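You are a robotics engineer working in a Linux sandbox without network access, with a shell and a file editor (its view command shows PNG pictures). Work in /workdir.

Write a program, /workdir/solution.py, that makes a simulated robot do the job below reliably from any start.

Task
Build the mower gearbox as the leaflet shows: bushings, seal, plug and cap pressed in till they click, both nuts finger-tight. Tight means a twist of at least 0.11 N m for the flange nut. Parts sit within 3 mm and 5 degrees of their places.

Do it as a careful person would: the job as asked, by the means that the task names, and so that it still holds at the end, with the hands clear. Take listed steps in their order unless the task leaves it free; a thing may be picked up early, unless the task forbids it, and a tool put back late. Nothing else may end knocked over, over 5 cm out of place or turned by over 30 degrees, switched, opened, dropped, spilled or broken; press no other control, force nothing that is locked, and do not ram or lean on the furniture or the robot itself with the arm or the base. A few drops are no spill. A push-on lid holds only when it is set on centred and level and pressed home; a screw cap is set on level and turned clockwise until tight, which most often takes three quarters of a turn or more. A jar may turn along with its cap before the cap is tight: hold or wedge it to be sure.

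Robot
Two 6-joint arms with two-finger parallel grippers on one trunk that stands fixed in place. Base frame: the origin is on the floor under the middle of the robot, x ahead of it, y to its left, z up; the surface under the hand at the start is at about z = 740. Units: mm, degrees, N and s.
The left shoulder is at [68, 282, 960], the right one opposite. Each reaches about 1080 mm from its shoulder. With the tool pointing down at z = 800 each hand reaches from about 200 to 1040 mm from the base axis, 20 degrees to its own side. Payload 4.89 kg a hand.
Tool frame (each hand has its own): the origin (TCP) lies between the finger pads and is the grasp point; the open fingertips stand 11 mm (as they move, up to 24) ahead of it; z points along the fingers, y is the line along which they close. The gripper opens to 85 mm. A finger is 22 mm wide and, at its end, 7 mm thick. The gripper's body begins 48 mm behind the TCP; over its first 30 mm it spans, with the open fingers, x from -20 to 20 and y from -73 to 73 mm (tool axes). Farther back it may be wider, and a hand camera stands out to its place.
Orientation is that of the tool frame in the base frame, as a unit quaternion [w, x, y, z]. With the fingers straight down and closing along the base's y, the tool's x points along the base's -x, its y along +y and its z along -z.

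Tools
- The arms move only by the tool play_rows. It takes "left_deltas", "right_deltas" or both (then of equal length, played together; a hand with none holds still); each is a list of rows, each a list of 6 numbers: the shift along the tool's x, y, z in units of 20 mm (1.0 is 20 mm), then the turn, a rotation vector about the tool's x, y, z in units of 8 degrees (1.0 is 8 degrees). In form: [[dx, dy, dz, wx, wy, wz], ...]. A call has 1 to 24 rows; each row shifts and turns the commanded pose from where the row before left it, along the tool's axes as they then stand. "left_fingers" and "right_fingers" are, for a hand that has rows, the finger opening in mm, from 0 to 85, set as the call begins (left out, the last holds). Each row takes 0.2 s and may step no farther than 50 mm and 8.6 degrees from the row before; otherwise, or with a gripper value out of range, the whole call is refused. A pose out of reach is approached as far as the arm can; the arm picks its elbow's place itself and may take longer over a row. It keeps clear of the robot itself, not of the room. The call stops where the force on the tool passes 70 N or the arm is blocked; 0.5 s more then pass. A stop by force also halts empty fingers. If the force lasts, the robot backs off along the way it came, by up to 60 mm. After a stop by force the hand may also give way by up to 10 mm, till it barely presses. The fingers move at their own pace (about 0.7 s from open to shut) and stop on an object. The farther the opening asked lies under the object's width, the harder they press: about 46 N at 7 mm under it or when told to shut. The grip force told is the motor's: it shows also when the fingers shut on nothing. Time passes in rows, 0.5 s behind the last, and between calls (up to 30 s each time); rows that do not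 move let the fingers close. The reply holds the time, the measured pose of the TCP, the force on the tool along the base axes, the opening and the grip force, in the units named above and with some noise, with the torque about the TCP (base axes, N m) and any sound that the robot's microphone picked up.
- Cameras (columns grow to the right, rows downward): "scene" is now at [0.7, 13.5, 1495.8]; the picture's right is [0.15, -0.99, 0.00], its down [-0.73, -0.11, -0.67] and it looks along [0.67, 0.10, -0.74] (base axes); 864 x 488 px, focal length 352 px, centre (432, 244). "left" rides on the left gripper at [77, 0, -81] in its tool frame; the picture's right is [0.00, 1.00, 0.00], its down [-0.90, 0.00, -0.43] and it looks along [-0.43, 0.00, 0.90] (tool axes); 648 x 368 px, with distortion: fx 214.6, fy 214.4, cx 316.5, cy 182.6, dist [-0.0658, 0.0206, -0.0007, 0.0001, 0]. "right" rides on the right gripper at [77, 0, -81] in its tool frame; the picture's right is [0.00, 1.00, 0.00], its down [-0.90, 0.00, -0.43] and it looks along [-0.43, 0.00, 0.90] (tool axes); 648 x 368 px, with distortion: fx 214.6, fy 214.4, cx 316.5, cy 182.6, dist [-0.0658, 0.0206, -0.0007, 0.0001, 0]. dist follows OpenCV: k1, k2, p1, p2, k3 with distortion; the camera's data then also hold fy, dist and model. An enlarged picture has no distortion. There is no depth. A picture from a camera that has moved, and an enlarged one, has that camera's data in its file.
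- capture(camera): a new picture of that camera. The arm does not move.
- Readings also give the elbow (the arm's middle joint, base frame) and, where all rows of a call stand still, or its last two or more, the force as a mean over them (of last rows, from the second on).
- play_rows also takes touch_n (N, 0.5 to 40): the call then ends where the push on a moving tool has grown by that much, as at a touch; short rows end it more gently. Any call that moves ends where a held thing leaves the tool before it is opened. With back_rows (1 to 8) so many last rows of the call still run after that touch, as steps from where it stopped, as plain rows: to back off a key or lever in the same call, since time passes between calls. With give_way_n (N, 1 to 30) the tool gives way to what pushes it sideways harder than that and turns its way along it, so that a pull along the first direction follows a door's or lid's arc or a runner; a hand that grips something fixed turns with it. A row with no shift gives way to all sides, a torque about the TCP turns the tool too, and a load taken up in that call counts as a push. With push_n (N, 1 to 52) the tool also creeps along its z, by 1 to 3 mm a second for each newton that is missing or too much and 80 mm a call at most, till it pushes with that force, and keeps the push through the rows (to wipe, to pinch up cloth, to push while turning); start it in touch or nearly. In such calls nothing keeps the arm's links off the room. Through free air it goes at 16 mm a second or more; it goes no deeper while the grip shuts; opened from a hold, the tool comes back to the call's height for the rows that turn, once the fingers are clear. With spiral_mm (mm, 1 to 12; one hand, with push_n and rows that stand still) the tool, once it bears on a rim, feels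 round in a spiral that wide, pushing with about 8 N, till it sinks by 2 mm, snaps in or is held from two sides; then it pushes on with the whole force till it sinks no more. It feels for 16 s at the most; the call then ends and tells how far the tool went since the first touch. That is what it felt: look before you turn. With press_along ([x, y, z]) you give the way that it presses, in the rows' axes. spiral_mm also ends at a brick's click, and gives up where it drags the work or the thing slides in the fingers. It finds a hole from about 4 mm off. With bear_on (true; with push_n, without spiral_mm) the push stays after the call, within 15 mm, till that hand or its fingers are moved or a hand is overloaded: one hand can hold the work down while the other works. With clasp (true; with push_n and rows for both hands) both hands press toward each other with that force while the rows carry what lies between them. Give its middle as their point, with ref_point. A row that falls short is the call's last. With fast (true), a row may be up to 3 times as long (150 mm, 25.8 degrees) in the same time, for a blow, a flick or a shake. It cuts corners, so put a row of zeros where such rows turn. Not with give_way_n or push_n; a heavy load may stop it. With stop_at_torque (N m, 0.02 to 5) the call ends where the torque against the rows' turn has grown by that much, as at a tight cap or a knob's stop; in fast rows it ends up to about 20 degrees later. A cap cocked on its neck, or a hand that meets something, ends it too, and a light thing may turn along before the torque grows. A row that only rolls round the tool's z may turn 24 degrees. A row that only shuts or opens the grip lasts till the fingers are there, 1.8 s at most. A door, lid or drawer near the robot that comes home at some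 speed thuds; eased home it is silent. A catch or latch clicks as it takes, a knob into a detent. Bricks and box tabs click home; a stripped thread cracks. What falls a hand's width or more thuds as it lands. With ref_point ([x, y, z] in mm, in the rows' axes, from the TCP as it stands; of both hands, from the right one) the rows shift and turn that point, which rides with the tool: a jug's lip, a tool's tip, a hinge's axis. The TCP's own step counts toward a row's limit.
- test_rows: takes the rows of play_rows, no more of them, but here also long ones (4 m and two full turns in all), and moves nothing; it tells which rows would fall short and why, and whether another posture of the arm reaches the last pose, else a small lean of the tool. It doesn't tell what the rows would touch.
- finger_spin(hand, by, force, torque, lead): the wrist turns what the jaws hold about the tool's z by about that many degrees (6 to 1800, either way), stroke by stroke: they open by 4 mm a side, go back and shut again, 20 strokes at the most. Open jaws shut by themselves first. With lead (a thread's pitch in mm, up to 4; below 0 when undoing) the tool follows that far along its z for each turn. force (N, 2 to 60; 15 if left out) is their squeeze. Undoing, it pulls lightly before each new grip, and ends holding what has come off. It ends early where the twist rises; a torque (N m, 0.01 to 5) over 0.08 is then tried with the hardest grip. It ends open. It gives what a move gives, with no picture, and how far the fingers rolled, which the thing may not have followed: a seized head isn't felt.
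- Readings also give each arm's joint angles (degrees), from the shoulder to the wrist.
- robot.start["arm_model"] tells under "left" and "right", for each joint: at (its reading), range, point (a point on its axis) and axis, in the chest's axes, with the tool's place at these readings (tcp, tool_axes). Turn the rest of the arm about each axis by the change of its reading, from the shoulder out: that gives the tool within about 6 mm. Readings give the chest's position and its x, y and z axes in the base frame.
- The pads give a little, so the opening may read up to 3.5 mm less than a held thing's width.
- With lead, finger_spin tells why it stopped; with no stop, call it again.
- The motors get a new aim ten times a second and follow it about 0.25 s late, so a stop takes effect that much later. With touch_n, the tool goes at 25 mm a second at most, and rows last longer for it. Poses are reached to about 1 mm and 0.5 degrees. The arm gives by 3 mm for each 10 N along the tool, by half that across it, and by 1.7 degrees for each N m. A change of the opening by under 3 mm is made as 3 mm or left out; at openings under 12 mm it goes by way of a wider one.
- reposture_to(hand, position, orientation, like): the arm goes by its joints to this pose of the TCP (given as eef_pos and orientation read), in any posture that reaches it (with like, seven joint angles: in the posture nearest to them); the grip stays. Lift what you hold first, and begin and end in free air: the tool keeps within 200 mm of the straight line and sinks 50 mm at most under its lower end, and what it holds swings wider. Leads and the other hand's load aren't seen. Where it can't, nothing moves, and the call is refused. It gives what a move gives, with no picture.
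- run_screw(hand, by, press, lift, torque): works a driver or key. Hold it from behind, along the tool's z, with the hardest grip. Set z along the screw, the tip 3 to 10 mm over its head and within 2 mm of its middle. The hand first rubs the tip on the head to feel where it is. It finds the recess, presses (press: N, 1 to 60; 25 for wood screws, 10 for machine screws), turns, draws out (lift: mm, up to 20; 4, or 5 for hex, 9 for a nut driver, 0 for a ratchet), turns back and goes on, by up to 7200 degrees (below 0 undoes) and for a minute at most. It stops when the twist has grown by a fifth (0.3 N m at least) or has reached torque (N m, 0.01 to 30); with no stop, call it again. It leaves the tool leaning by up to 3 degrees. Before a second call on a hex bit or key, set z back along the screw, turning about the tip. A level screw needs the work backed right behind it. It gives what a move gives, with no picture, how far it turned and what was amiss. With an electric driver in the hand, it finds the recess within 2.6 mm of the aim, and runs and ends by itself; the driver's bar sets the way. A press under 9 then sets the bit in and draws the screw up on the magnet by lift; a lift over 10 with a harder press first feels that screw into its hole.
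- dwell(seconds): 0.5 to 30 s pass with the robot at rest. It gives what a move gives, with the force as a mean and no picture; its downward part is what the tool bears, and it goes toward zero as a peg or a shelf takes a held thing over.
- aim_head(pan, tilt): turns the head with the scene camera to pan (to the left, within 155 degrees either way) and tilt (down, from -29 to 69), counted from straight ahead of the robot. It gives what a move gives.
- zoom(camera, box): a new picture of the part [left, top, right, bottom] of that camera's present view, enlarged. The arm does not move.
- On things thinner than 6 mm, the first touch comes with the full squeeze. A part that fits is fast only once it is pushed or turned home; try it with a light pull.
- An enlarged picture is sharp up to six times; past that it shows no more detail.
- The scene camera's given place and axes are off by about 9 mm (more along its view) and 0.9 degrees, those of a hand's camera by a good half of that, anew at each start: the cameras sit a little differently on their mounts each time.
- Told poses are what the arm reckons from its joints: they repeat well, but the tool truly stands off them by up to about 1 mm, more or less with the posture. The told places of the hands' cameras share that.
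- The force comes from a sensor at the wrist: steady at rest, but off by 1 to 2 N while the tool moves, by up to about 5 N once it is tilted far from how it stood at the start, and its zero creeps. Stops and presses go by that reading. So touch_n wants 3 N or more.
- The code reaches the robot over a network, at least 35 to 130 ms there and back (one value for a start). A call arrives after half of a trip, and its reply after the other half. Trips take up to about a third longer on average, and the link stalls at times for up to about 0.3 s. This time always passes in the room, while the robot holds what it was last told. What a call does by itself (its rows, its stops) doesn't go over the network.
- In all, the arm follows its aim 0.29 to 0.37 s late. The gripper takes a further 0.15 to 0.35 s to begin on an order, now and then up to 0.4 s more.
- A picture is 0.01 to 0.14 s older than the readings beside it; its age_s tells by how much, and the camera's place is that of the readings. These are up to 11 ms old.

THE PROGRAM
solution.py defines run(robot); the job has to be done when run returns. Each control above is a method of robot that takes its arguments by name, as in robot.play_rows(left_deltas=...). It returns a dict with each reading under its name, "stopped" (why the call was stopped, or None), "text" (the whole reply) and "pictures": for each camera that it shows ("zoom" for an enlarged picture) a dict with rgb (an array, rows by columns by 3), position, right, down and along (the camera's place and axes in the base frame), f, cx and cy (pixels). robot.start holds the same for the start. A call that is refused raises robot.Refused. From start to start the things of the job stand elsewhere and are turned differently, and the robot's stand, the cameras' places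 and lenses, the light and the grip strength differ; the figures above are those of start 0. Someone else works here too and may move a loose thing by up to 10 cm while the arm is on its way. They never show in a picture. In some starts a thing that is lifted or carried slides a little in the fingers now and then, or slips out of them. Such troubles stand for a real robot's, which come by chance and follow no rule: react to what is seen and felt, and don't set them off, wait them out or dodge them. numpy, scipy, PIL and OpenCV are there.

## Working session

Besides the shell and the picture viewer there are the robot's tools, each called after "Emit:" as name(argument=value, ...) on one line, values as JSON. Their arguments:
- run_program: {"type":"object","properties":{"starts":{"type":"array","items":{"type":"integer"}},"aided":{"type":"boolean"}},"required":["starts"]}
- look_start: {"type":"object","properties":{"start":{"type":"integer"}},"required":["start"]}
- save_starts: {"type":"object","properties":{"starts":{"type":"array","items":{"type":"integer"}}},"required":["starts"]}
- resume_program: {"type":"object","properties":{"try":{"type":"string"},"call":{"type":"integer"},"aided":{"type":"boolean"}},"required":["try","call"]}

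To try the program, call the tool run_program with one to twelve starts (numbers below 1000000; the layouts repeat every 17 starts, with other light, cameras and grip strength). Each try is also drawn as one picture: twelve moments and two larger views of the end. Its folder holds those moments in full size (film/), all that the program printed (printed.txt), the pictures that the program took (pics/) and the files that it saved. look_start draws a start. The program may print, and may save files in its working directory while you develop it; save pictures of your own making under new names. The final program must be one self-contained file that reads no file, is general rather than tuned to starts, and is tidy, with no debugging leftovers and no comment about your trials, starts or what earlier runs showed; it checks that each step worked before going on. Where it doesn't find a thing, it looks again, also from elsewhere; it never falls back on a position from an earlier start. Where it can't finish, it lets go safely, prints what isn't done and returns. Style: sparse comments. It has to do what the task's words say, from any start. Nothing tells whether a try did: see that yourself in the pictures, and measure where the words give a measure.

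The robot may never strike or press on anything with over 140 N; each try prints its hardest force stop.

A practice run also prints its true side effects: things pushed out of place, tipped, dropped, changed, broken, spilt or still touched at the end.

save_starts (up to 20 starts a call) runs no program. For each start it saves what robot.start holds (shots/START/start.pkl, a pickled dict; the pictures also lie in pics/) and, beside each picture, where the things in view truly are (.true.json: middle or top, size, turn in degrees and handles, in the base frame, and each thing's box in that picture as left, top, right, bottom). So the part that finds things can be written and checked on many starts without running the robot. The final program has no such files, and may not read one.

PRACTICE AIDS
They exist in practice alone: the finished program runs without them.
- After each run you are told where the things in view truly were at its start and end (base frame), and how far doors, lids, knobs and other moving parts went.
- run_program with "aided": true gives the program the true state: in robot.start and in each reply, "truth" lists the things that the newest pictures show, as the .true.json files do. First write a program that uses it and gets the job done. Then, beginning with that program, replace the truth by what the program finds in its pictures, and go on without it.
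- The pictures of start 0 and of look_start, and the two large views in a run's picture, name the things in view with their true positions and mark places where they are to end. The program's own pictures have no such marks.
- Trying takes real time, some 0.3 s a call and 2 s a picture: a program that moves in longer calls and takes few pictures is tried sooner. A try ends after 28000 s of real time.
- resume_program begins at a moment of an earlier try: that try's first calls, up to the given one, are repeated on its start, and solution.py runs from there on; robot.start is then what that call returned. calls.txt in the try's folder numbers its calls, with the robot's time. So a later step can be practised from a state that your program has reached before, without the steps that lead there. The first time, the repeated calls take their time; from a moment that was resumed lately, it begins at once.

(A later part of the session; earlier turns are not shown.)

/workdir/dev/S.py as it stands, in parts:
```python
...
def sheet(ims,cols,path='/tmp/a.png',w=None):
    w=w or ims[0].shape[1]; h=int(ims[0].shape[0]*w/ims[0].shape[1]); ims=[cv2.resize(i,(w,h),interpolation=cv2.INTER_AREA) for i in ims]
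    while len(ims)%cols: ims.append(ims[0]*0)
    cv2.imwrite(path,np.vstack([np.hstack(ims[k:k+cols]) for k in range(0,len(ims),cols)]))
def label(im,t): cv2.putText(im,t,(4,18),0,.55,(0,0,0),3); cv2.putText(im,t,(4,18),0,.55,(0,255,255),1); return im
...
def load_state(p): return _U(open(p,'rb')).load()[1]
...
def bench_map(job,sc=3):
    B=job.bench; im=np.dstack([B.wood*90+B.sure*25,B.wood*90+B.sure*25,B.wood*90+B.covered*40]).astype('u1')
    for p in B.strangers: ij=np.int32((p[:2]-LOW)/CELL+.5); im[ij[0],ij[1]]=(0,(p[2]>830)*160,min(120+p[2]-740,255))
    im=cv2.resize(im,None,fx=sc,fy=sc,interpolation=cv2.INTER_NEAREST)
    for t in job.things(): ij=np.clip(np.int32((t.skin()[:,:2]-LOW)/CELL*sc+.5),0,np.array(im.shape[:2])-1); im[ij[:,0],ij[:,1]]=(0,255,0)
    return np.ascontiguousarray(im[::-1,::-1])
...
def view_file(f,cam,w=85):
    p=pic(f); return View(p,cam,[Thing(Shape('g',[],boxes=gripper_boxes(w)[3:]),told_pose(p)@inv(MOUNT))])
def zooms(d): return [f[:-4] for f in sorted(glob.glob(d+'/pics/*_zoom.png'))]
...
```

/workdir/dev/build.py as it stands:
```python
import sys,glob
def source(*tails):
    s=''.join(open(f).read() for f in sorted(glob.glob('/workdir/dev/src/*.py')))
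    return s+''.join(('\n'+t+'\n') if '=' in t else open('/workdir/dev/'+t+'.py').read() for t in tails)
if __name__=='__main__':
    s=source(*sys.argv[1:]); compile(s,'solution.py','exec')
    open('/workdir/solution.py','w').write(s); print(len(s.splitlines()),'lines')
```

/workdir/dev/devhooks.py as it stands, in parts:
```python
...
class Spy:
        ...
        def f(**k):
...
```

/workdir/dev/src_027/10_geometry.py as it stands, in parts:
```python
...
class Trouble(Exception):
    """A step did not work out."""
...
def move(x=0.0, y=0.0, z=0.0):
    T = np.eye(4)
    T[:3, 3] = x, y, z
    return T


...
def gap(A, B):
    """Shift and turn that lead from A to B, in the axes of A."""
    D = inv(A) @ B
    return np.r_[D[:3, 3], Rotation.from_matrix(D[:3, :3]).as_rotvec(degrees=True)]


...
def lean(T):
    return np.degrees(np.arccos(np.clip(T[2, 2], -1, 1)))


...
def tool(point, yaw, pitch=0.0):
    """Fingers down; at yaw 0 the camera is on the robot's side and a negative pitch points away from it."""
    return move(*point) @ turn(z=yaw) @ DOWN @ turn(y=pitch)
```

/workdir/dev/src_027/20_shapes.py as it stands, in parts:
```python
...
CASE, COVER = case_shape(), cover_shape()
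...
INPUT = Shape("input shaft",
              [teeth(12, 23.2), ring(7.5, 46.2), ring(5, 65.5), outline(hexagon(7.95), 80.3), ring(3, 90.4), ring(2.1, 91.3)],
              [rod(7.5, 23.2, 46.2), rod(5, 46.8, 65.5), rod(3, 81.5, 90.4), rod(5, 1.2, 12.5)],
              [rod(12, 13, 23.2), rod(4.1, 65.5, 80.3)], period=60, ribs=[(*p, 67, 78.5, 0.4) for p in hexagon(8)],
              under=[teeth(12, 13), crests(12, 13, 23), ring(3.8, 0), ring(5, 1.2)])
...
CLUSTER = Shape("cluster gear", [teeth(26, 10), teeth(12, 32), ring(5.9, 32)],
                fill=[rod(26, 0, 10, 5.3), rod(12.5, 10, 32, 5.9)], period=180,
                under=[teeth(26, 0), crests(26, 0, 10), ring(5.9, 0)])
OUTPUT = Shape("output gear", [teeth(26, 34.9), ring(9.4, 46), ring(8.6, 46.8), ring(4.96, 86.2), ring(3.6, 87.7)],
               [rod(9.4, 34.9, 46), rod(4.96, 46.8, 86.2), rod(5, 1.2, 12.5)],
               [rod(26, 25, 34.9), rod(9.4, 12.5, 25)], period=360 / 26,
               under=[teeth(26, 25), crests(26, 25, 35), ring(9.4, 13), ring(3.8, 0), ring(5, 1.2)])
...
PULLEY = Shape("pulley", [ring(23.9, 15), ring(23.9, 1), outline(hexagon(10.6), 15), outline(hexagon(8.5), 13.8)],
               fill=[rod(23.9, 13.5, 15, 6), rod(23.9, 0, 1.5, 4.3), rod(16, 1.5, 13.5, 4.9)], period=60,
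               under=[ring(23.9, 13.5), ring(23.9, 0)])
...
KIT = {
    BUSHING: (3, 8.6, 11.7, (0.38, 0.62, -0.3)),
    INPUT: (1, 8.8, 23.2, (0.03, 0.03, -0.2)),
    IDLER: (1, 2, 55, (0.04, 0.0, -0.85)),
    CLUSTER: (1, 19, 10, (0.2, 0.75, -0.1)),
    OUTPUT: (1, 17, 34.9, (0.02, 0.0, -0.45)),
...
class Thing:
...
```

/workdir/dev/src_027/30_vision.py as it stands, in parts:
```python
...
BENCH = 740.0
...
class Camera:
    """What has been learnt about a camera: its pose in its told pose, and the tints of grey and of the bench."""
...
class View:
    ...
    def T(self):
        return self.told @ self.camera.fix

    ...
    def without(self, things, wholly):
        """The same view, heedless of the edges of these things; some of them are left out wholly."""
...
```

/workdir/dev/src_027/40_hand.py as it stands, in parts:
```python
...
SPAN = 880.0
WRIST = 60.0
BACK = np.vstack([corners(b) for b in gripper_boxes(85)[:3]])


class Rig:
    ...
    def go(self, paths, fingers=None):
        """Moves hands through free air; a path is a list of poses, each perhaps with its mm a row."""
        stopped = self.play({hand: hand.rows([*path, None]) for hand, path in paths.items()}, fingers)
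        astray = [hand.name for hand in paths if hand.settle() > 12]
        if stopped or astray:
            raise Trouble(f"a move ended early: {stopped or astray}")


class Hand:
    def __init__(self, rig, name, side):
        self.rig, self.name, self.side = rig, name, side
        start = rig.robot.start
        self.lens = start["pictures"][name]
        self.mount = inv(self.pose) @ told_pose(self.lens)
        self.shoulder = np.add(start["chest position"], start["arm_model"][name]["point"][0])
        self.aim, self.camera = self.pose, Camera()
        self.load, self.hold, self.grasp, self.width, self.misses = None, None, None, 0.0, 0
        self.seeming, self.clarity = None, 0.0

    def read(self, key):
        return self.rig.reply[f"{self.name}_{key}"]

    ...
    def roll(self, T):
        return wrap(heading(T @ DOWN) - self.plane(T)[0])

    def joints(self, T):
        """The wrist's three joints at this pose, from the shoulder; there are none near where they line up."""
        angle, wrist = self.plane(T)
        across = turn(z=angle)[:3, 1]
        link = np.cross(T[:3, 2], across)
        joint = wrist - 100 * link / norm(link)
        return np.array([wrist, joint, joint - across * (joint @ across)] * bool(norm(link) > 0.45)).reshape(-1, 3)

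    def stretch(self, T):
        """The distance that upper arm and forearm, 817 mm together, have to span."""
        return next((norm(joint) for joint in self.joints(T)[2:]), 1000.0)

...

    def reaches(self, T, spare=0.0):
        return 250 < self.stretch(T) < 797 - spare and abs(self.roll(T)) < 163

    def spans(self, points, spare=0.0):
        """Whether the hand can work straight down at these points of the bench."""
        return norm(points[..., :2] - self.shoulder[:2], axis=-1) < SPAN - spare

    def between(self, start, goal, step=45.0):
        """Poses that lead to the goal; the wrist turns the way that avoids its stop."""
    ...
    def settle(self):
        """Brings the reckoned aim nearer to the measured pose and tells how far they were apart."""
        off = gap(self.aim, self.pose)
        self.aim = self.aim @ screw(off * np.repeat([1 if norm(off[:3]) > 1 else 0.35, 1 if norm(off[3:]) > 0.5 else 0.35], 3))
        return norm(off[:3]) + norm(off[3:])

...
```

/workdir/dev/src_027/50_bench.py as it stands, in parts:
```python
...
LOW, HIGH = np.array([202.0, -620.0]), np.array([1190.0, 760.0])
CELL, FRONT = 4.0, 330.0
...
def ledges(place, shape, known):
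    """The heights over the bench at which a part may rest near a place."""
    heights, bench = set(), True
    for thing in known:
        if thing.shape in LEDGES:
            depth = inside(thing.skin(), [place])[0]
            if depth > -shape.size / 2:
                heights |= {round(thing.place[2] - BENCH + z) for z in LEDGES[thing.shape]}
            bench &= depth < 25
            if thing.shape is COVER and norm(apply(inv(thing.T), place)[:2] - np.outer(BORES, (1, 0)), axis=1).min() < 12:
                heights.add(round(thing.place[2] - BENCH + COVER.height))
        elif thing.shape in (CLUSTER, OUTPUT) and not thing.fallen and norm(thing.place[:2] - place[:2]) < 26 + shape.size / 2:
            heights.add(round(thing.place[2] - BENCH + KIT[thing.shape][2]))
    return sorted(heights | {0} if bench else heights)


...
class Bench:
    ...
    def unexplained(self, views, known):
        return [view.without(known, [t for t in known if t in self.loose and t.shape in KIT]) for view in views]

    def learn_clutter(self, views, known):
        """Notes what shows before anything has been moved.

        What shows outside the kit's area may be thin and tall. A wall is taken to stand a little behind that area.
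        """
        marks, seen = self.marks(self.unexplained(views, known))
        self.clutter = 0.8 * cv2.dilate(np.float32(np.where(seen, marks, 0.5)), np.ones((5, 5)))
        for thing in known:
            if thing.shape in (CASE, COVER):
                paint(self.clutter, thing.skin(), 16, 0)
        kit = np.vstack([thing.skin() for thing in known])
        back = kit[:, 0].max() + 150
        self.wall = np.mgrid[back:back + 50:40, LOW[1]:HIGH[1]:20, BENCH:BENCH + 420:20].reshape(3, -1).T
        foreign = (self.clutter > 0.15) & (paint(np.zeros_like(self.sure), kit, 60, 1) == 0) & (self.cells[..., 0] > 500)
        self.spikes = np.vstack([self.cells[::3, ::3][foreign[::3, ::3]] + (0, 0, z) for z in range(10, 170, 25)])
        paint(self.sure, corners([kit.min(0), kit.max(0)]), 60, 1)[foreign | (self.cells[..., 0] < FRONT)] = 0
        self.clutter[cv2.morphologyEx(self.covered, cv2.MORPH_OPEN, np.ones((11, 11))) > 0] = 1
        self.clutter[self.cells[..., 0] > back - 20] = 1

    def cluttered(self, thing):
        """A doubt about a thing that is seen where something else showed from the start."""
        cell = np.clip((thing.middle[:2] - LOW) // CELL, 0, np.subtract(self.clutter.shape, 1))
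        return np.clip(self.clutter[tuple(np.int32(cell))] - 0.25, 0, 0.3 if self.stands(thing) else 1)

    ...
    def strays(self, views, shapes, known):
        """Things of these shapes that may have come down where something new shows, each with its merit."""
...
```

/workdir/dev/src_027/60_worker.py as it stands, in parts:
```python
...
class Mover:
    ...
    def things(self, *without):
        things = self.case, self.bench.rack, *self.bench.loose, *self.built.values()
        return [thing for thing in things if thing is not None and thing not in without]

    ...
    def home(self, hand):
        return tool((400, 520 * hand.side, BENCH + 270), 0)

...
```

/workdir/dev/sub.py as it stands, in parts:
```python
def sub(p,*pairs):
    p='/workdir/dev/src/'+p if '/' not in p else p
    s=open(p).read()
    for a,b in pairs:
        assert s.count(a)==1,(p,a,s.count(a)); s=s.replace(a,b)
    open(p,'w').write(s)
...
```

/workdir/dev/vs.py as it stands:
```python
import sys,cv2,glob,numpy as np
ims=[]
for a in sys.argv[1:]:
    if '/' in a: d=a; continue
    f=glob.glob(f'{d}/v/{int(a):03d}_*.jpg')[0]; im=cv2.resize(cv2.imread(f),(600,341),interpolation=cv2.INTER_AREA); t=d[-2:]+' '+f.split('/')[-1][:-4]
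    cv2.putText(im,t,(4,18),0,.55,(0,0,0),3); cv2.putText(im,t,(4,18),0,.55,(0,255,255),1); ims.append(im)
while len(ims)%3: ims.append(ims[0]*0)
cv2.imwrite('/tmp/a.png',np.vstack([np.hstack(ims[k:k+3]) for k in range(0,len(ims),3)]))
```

```bash
cd /workdir; echo == 93; awk '/=== state 4 /{f=1} f' runs/027_start93/log.txt | grep -E "DROP|dropped|TROUBLE|EXAM|examine [a-z]|stock|force on|TRUTH|heard|gone|plan " | cut -c1-330 | head -60
```

```text
== 93
      plan idler shaft left 12.19 0.00 0 27.90 [925.38 364.14 746.14]
#169 t=293.8 r=1317  left=3 [570.2, 216.5, 904.2] F[0.4, 1.5, -0.6] w23.6 heard: thud, thud
DROP nasty idler shaft at [581.59 220.39 880.65] in case [-44.92  50.    45.09]
      TROUBLE injected slip 
      dropped idler shaft [593.34 224.37 856.11]
      stock [] of 1
TRUTH [('idler shaft', [702.0, 563.0, 5.0], 90)]
      examine idler shaft 0.28 0.40 0.98 54.73 [911.72 -33.33 759.13] 739.93
EXAM idler shaft False lean=0 [884.12 -27.84 768.39] true=[]
      examine idler shaft 0.18 -0.02 2.41 0.00 [934.95 -94.61 768.2 ] 740.70
EXAM idler shaft False lean=90 [907.24 -86.69 745.82] true=[]
      stock [] of 1
      TROUBLE the idler shaft was not found 
TRUTH [('idler shaft', [702.0, 563.0, 5.0], 90)]
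      examine idler shaft 0.13 0.06 2.02 90.00 [896.71  67.76 778.51] 773.56
EXAM idler shaft False lean=0 [892.55  53.28 768.41] true=[]
      stock [] of 1
      TROUBLE the idler shaft was not found 
TRUTH [('idler shaft', [702.0, 563.0, 5.0], 90)]
      examine idler shaft 0.18 -0.04 2.69 158.50 [719.49 164.36 769.8 ] 742.83
EXAM idler shaft False lean=90 [702.25 127.66 745.82] true=[]
      stock [] of 1
      TROUBLE the idler shaft was not found 
TRUTH [('idler shaft', [702.0, 563.0, 5.0], 90)]
      stock [] of 1
      TROUBLE the idler shaft was not found 
TRUTH [('idler shaft', [702.0, 563.0, 5.0], 90)]
      stock [] of 1
      TROUBLE the idler shaft was not found 
TRUTH [('idler shaft', [702.0, 563.0, 5.0], 90)]
      stock [] of 1
      TROUBLE the idler shaft was not found 
TRUTH [('idler shaft', [702.0, 563.0, 5.0], 90)]
      stock [] of 1
      TROUBLE the idler shaft was not found 
TRUTH [('idler shaft', [702.0, 563.0, 5.0], 90)]
#458 t=781.3 r=3112  right=14 [818.7, -607.3, 932.9] F[-1.2, -2.4, 2.9] w32.8 stops so far: 1, the hardest at 70 N | stopped in row 14 (right hand): the force on the tool passed its limit at 70 N (the readings are from after the stop); the commanded pose is now the measured one
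      TROUBLE a move ended early: stopped in row 14 (right hand): the force on the tool passed its limit at 70 N (the readings are from after the stop); the commanded pose is now the measured one 
TRUTH [('idler shaft', [702.0, 563.0, 5.0], 90)]
      stock [] of 1
      TROUBLE the idler shaft was not found 
TRUTH [('idler shaft', [702.0, 563.0, 5.0], 90)]
      stock [] of 1
      TROUBLE the idler shaft was not found 
TRUTH [('idler shaft', [702.0, 563.0, 5.0], 90)]
      stock [] of 1
      TROUBLE the idler shaft was not found 
```

```bash
cd /workdir; echo == 89; awk '/=== state 3 /{f=1} f' runs/027_start89/log.txt | grep -E "DROP|dropped|TROUBLE|EXAM|examine [a-z]|stock|force on|TRUTH|heard|gone|plan |view.*examine" | cut -c1-200 | head -60
```

```text
== 89
      plan input shaft left 12.83 337.50 0 33 [783.    91.66 739.15]
#137 t=262.9 r=1135  left=5 left_fingers=28.7 [716.1, -22.7, 915.0] F[-0.5, 0.1, -0.3] w28.8 heard: thud
DROP input shaft at [716.   -22.29 904.16]
      TROUBLE injected slip 
      dropped input shaft [715.95 -22.23 858.51]
      examine input shaft 0.20 0.47 0.57 99.00 [696.7   26.49 749.29] 739.33
      view 24 examine
      view 25 examine
EXAM input shaft False lean=99 [727.38  -9.68 749.47] true=[]
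      examine input shaft 0.22 0.52 1.25 53.41 [740.28 -66.54 769.34] 738.84
      view 26 examine
      view 27 examine
EXAM input shaft False lean=99 [724.11 -94.94 749.43] true=[]
      examine input shaft 0.15 0.36 0.27 99.00 [ 652.2  -312.61  749.28] 739.32
      view 28 examine
      view 29 examine
EXAM input shaft False lean=99 [ 712.99 -301.87  782.51] true=[]
      examine input shaft 0.16 0.38 1.21 99.00 [746.02 -45.5  749.49] 739.53
      view 30 examine
      view 31 examine
EXAM input shaft False lean=99 [749.13 -63.04 749.48] true=[]
      examine input shaft 0.20 0.47 1.26 33.70 [ 604.38 -377.06  809.68] 769.60
      view 32 examine
      view 33 examine
EXAM input shaft False lean=99 [ 650.44 -308.94  782.45] true=[]
      stock [] of 1
TRUTH [('input shaft', [817.0, 13.0, 762.0], 105)]
      examine input shaft 0.17 0.40 0.62 33.24 [ 677.32 -350.99  781.74] 741.49
      view 34 examine
      view 35 examine
EXAM input shaft False lean=99 [ 721.37 -402.35  749.52] true=[]
      examine input shaft 0.14 0.34 1.03 99.00 [747.04   7.49 750.42] 740.46
      view 36 examine
      view 37 examine
EXAM input shaft False lean=99 [695.87  27.45 749.52] true=[]
      examine input shaft 0.12 0.19 1.63 19.01 [ 725.04 -301.51  785.07] 740.69
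      view 38 examine
      view 39 examine
EXAM input shaft False lean=99 [ 681.18 -284.24  749.43] true=[]
      examine input shaft 0.16 0.38 0.24 99.00 [ 697.91 -424.92  749.25] 739.30
      view 40 examine
      view 41 examine
EXAM input shaft False lean=99 [ 696.61 -380.53  749.47] true=[]
      examine input shaft 0.16 0.37 0.43 99.00 [ 681.34 -125.39  748.98] 739.02
      view 42 examine
      view 43 examine
EXAM input shaft False lean=99 [ 740.21 -150.35  749.48] true=[]
      stock [] of 1
      TROUBLE the input shaft was not found 
TRUTH [('input shaft', [817.0, 13.0, 762.0], 105)]
      examine input shaft 0.14 0.34 1.20 99.00 [745.49 -44.05 749.54] 739.58
      view 44 examine
      view 45 examine
EXAM input shaft False lean=99 [747.95 -39.69 749.41] true=[]
      examine input shaft 0.14 0.25 0.98 13.49 [ 639.35 -176.57  779.15] 733.88
      view 46 examine
      view 47 examine
EXAM input shaft False lean=0 [ 668.41 -117.68  785.15] true=[]
      examine input shaft 0.07 0.16 0.35 99.00 [ 690.15 -369.05  782.62] 772.66
      view 48 examine
```

```bash
cd /workdir; grep -B12 -m1 "stops so far: 1" runs/027_start93/log.txt | cut -c1-200; grep -c "ended early: \[" runs/0[12]*/log.txt | grep -v ":0"; grep -h "out of reach" runs/01[7-9]*/log.txt runs/02*/log.txt | sed -e 's/.*approached as far as the arm can//' -e 's/row [0-9]*//g; s/[0-9.]* mm and [0-9.]* degrees//g' | cut -c1-90 | sort | uniq -c | sort -rn | head; awk '/=== state 3 /{f=1} f' runs/027_start89/log.txt | grep -E "stray|stock" | sed -e 's/\[ */[/' | awk '/stray/{gsub(/[\[\]]/,""); if (($2-817)^2+($3-13)^2<3600) print; else n++; next} {print "(" n " others)", $0; n=0}' | cut -c1-150 | head -30
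```

```text
      stray [374. 448.] 0.26 False 0.19 1.20 90.00 0.40
      stray [730. 208.] 0.26 False 0.36 1.63 90.00 0.28
      stray [ 790. -572.] 0.25 False 0.46 0.63 90.00 0.46
      stray [730. 196.] 0.39 True 0.33 1.90 90.00 0.32
      stray [726. 140.] 0.38 True 0.41 1.42 90.00 0.45
      stray [902. -84.] 0.37 True 0.16 1.28 90.00 0.49
      stray [906.  60.] 0.37 True 0.26 1.51 90.00 0.42
      stray [922.   0.] 0.37 True 0.16 1.31 90.00 0.48
      stray [918. -40.] 0.36 True 0.15 1.83 90.00 0.31
      stray [898. -36.] 0.36 True 0.22 1.30 90.00 0.47
      stray [926.  44.] 0.35 True 0.16 1.31 90.00 0.46
#457 t=777.8 r=3103  left=10 [398.3, 519.5, 1009.9] F[0.8, -0.6, 0.3] w36.0 
#458 t=781.3 r=3112  right=14 [818.7, -607.3, 932.9] F[-1.2, -2.4, 2.9] w32.8 stops so far: 1, the hardest at 70 N | stopped in row 14 (right hand): the force on the tool passed its limit at 70 N (the
runs/011_start7/log.txt:1
runs/018_start19/log.txt:4
runs/018_start23/log.txt:3
runs/018_start26/log.txt:1
runs/018_start27/log.txt:1
runs/021_start60/log.txt:2
runs/023_start71/log.txt:2
runs/027_start90/log.txt:11
     16 :  (: the arm would meet the other arm; short by )
      stray 846.   8. 0.41 False 0.21 1.49 99.00 0.46
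(19 others)       stock [] of 1
(20 others)       stock [] of 1
(20 others)       stock [] of 1
      stray 854.   4. 0.30 False 0.21 1.25 99.00 0.42
(19 others)       stock [] of 1
(20 others)       stock [] of 1
(20 others)       stock [] of 1
(20 others)       stock [] of 1
(20 others)       stock [] of 1
(20 others)       stock [] of 1
      stray 858.   4. 0.29 False 0.19 1.25 99.00 0.41
(19 others)       stock [] of 1
(20 others)       stock [] of 1
(20 others)       stock [] of 1
```

View /workdir/runs/027_start93/film.png

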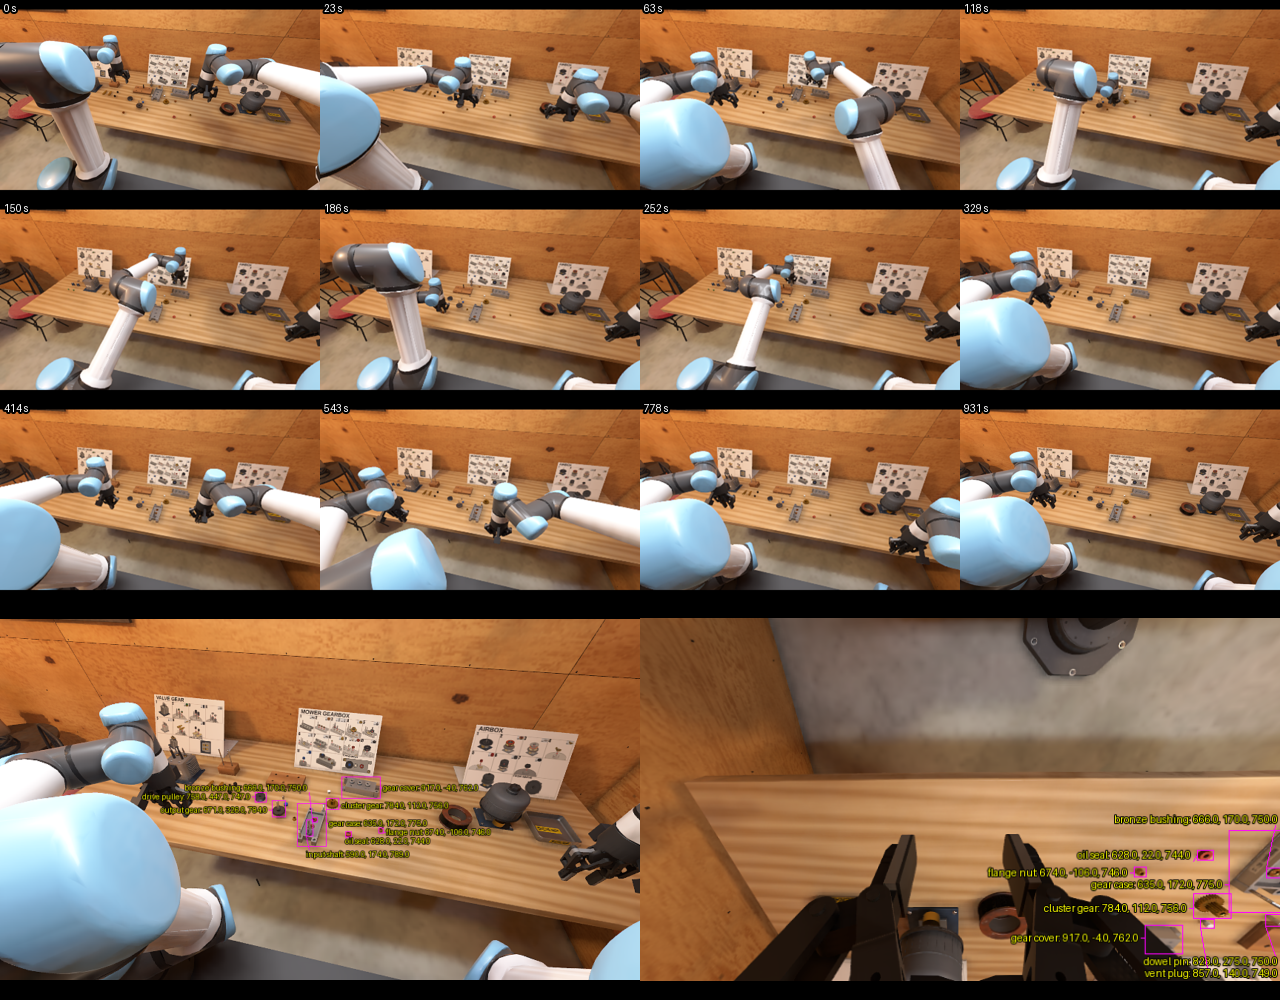

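```bash
cd /workdir; cat > /tmp/m.py <<'E'
exec(open('/workdir/dev/S.py').read())
ims=[]
for s in (89,90,91,92,93,94,95,96,97,98,99,100):
    job=load_state(f'/workdir/runs/027_start{s}/state_0.pkl'); B=job.bench
    im=bench_map(job,2)[::-1,::-1].copy()
    c=cv2.resize(B.clutter,None,fx=2,fy=2,interpolation=cv2.INTER_NEAREST); im[...,0]=np.maximum(im[...,0],(c>=1)*170)
    for p in B.spikes: ij=np.int32((p[:2]-LOW)/CELL*2+.5); im[ij[0]-1:ij[0]+1,ij[1]-1:ij[1]+1]=255
    if s==93:
        q=np.int32((np.array([818,-607])-LOW)/CELL*2); cv2.circle(im,(int(q[1]),int(q[0])),6,(0,255,255),2)
        d=norm(B.strangers[:,:2]-(818,-607),axis=1); print([(r,B.strangers[d<r,2].max(initial=0)) for r in (20,40,60,80,120)])
    ims.append(label(np.ascontiguousarray(im[::-1,::-1]),str(s)))
sheet(ims,3,w=640)
E
python3 /tmp/m.py
```

```text
[(20, np.float64(0.0)), (40, np.float64(0.0)), (60, np.float64(780.0)), (80, np.float64(800.0)), (120, np.float64(820.0))]
```

View /tmp/a.png

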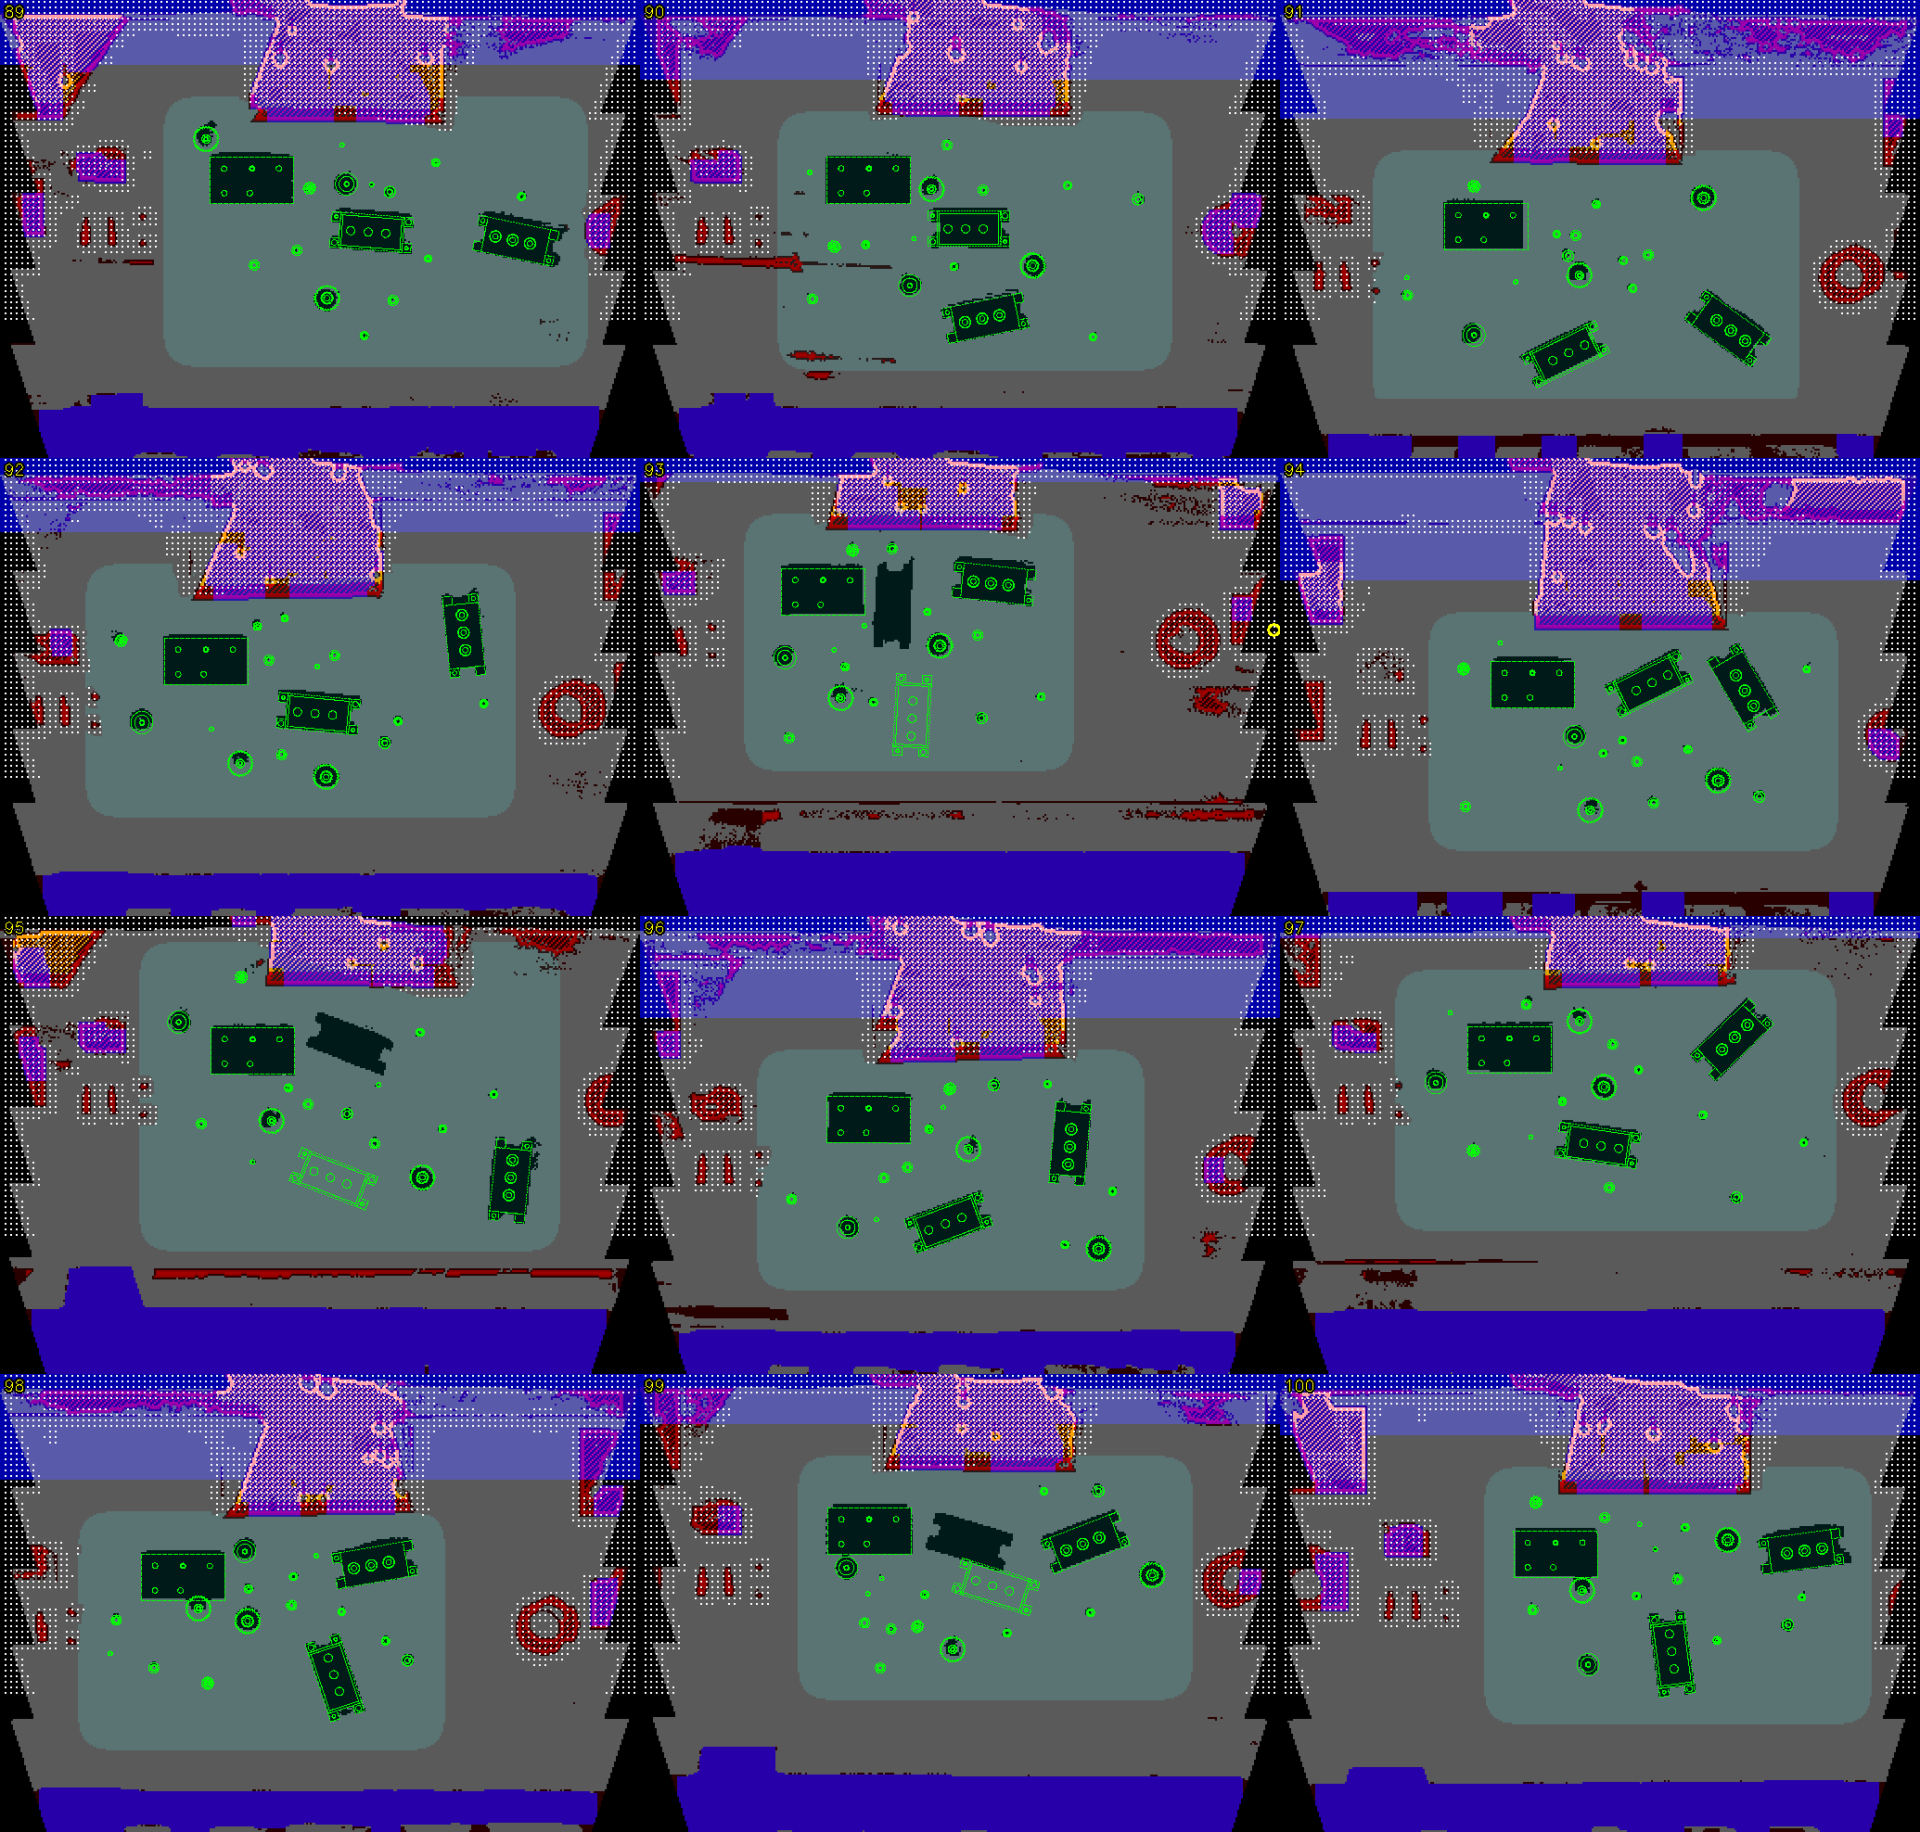

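```bash
cd /workdir; cat > /tmp/r10.py <<'E'
exec(open('/workdir/dev/S.py').read())
d='/workdir/runs/027_start89'; job=load_state(d+'/state_3.pkl'); B=job.bench
L=open(d+'/log.txt').read().split('\n')
z=zooms(d); print(len(z),[f.split('/')[-1] for f in z[50:90]])
E
python3 /tmp/r10.py; grep -n "zoom" runs/027_start89/calls.txt | sed -n 52,84p | cut -c1-100; python3 dev/vs.py runs/027_start89 22 23
```

```text
322 ['157_zoom', '160_zoom', '167_zoom', '169_zoom', '172_zoom', '175_zoom', '178_zoom', '180_zoom', '183_zoom', '185_zoom', '188_zoom', '190_zoom', '192_zoom', '195_zoom', '199_zoom', '200_zoom', '202_zoom', '203_zoom', '205_zoom', '206_zoom', '208_zoom', '209_zoom', '211_zoom', '212_zoom', '214_zoom', '215_zoom', '217_zoom', '218_zoom', '220_zoom', '221_zoom', '223_zoom', '224_zoom', '226_zoom', '227_zoom', '231_zoom', '233_zoom', '237_zoom', '239_zoom', '243_zoom', '245_zoom']
135:135 258.6 s zoom
141:141 272.4 s zoom
143:143 274.3 s zoom
145:145 308.2 s zoom
148:148 315.6 s zoom
150:150 350.8 s zoom
152:152 355.4 s zoom
154:154 389.7 s zoom
156:156 393.7 s zoom
158:158 417.7 s zoom
160:160 421.8 s zoom
162:162 437.3 s zoom
164:164 441.3 s zoom
167:167 467.4 s zoom
168:168 467.6 s zoom
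170:170 469.4 s zoom
171:171 469.6 s zoom
173:173 471.6 s zoom
174:174 471.8 s zoom
176:176 473.7 s zoom
177:177 473.8 s zoom
179:179 475.7 s zoom
180:180 475.9 s zoom
182:182 478.3 s zoom
183:183 478.5 s zoom
185:185 480.5 s zoom
186:186 480.7 s zoom
188:188 482.6 s zoom
189:189 482.7 s zoom
191:191 484.6 s zoom
192:192 484.7 s zoom
194:194 486.4 s zoom
195:195 486.6 s zoom
```

View /tmp/a.png

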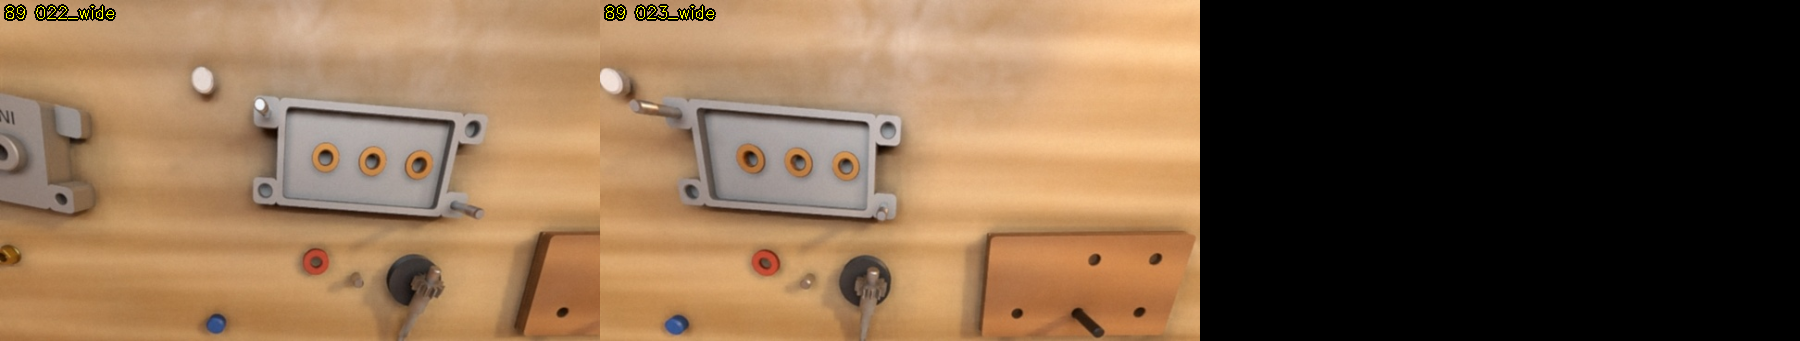

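```bash
cd /workdir; cat > /tmp/e29.py <<'E'
exec(open('/workdir/dev/sub.py').read())
sub('50_bench.py',
("""        elif thing.shape in (CLUSTER, OUTPUT) and not thing.fallen""","""        elif thing.shape in (CLUSTER, OUTPUT, PULLEY) and not thing.fallen"""),
("""        return [view.without(known, [t for t in known if t in self.loose and t.shape in KIT]) for view in views]
""","""        wholly = [thing for thing in known if thing in self.loose and thing.shape not in (COVER, PULLEY)]
        return [view.without(known, wholly) for view in views]
"""),
("""        What shows outside the kit's area may be thin and tall. A wall is taken to stand a little behind that area.
""","""        What shows outside the kit's area may be thin and tall, and what is not seen at the sides taller still.
        A wall is taken to stand a little behind that area.
"""),
("""        self.spikes = np.vstack([self.cells[::3, ::3][foreign[::3, ::3]] + (0, 0, z) for z in range(10, 170, 25)])
""","""        height = foreign * np.where(~seen & (np.abs(self.cells[..., 1] - 70) > 500), 290, 170)
        self.spikes = np.vstack([self.cells[::3, ::3][height[::3, ::3] > z] + (0, 0, z) for z in range(10, 290, 25)])
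"""))
sub('40_hand.py',
("""        astray = [hand.name for hand in paths if hand.settle() > 12]
        if stopped or astray:
            raise Trouble(f"a move ended early: {stopped or astray}")
""","""        goals = {hand: hand.aim for hand in paths}
        astray = [hand for hand in paths if hand.settle() > 12]
        if not stopped or "force" in stopped:
            for hand in astray:
                hand.barred.append(goals[hand])
        if stopped or astray:
            raise Trouble(f"a move ended early: {stopped or 'its goal was not reached'}")
"""),
("""        self.aim, self.camera = self.pose, Camera()
""","""        self.aim, self.camera, self.barred = self.pose, Camera(), []
"""),
("""    def reaches(self, T, spare=0.0):
        return 250 < self.stretch(T) < 797 - spare and abs(self.roll(T)) < 163
""","""    def reaches(self, T, spare=0.0):
        \"\"\"Whether the arm gets to this pose, clear of the other one at its home and of poses that it failed at.\"\"\"
        if not (250 < self.stretch(T) < 797 - spare and abs(self.roll(T)) < 163):
            return False
        points = np.vstack([self.joints(T) + self.shoulder, T[:3, 3]])[:, :2]
        near = norm(points - HOME * (1, -self.side), axis=1).min() < 190
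        return not near and all(norm(gap(P, T) / np.repeat([50, 20], 3)) > 1 for P in self.barred)
"""),
("""WRIST = 60.0
""","""WRIST = 60.0
HOME = np.array([400.0, 520.0])
"""))
sub('60_worker.py',("tool((400, 520 * hand.side, BENCH + 270), 0)","tool((*HOME * (1, hand.side), BENCH + 270), 0)"))
E
python3 /tmp/e29.py; cat > /tmp/r10.py <<'E'
exec(open('/workdir/dev/S.py').read())
d='/workdir/runs/027_start89'; job=load_state(d+'/state_3.pkl'); B=job.bench
B.loose=[t for t in B.loose if t.shape is not INPUT]
z=zooms(d); first=[view_file(f,job.hands[k%2].camera) for k,f in enumerate(z[:20])]
old=B.clutter.copy(); sure=B.sure.copy(); inp=Thing(INPUT,move(783,91.6,739.2)); B.loose.append(inp)
built=job.built; job.built={}; B.learn_clutter(first,job.things()); B.loose.remove(inp); job.built=built
print('clutter change',np.abs(B.clutter-old).max(), len(B.spikes))
k=next(i for i,f in enumerate(z) if f.endswith('199_zoom')); views=[view_file(f,job.hands[j%2].camera,20) for j,f in enumerate(z[k:k+20])]
out=B.strays(views,[INPUT],job.things())
for m,t in sorted(out,key=lambda h:-h[0])[:4]: print(m,B.cluttered(t),t.middle,lean(t.T))
E
python3 /tmp/r10.py | tail -26
```

```text
clutter change 0.4923817 19787
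    stray [206. 236.] 0.71 False 0.28 0.37 0.00 0.62
    stray [ 714. -376.] 0.70 False 0.25 1.30 99.00 0.55
    stray [ 722. -340.] 0.68 False 0.21 0.73 0.00 0.62
    stray [ 726. -320.] 0.68 False 0.24 0.29 99.00 0.63
    stray [ 710. -400.] 0.67 False 0.19 1.07 99.00 0.63
    stray [ 730. -292.] 0.66 False 0.24 0.26 99.00 0.62
    stray [ 730. -100.] 0.59 False 0.25 1.02 99.00 0.79
    stray [738.   0.] 0.59 False 0.24 0.61 99.00 0.62
    stray [734. -48.] 0.59 False 0.24 1.02 99.00 0.77
    stray [ 726. -128.] 0.51 False 0.16 1.12 99.00 0.58
    stray [802.  20.] 0.50 False 0.22 0.83 99.00 0.72
    stray [734. -72.] 0.48 False 0.23 1.02 99.00 0.73
    stray [730. -88.] 0.61 True 0.25 1.02 99.00 0.61
    stray [734. -40.] 0.60 True 0.19 0.91 99.00 0.62
    stray [738.  12.] 0.60 True 0.25 0.77 99.00 0.62
    stray [ 726. -120.] 0.59 True 0.21 1.04 99.00 0.61
    stray [ 710. -384.] 0.57 True 0.20 1.06 99.00 0.60
    stray [734. -16.] 0.57 True 0.25 0.61 99.00 0.62
    stray [ 714. -364.] 0.57 True 0.24 0.98 0.00 0.62
    stray [ 718. -344.] 0.57 True 0.18 0.73 0.00 0.62
0.787929321839555 0.0 [735.18 -93.9  749.47] 99.00003155426751
0.7670468044754691 0.0 [735.74 -94.3  749.54] 99.00002047567408
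0.7273831884031967 0.0 [736.19 -89.56 749.45] 99.00000971950116
0.72441715 0.055179626 [814.69   7.11 749.42] 99.00000220659801
```

```bash
cd /workdir; ls; ls dev dev/src; wc -l dev/src/*; ls runs | tail -5; cat dev/build.py
```

```text
dev
pics
runs
shots
solution.py
start0
dev:
S.py
build.py
devhooks.py
dry.py
ev.sh
falls.py
fitcase.py
fitparts.py
ins.py
lf.sh
lg.sh
lib0.py
meas.py
mos.py
src
src_019
src_021
src_023
src_026
src_027
src_draft
src_tmp
sub.py
tail_drop.py
tail_inject.py
tail_nasty.py
tail_phys.py
tail_run.py
tail_survey.py
tail_x.py
vs.py

dev/src:
10_geometry.py
20_shapes.py
30_vision.py
40_hand.py
50_bench.py
60_worker.py
70_job.py
    82 dev/src/10_geometry.py
   274 dev/src/20_shapes.py
   383 dev/src/30_vision.py
   216 dev/src/40_hand.py
   259 dev/src/50_bench.py
   667 dev/src/60_worker.py
   367 dev/src/70_job.py
  2248 total
027_start95
027_start96
027_start97
027_start98
027_start99
import sys,glob
def source(*tails):
    s=''.join(open(f).read() for f in sorted(glob.glob('/workdir/dev/src/*.py')))
    return s+''.join(('\n'+t+'\n') if '=' in t else open('/workdir/dev/'+t+'.py').read() for t in tails)
if __name__=='__main__':
    s=source(*sys.argv[1:]); compile(s,'solution.py','exec')
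    open('/workdir/solution.py','w').write(s); print(len(s.splitlines()),'lines')
```

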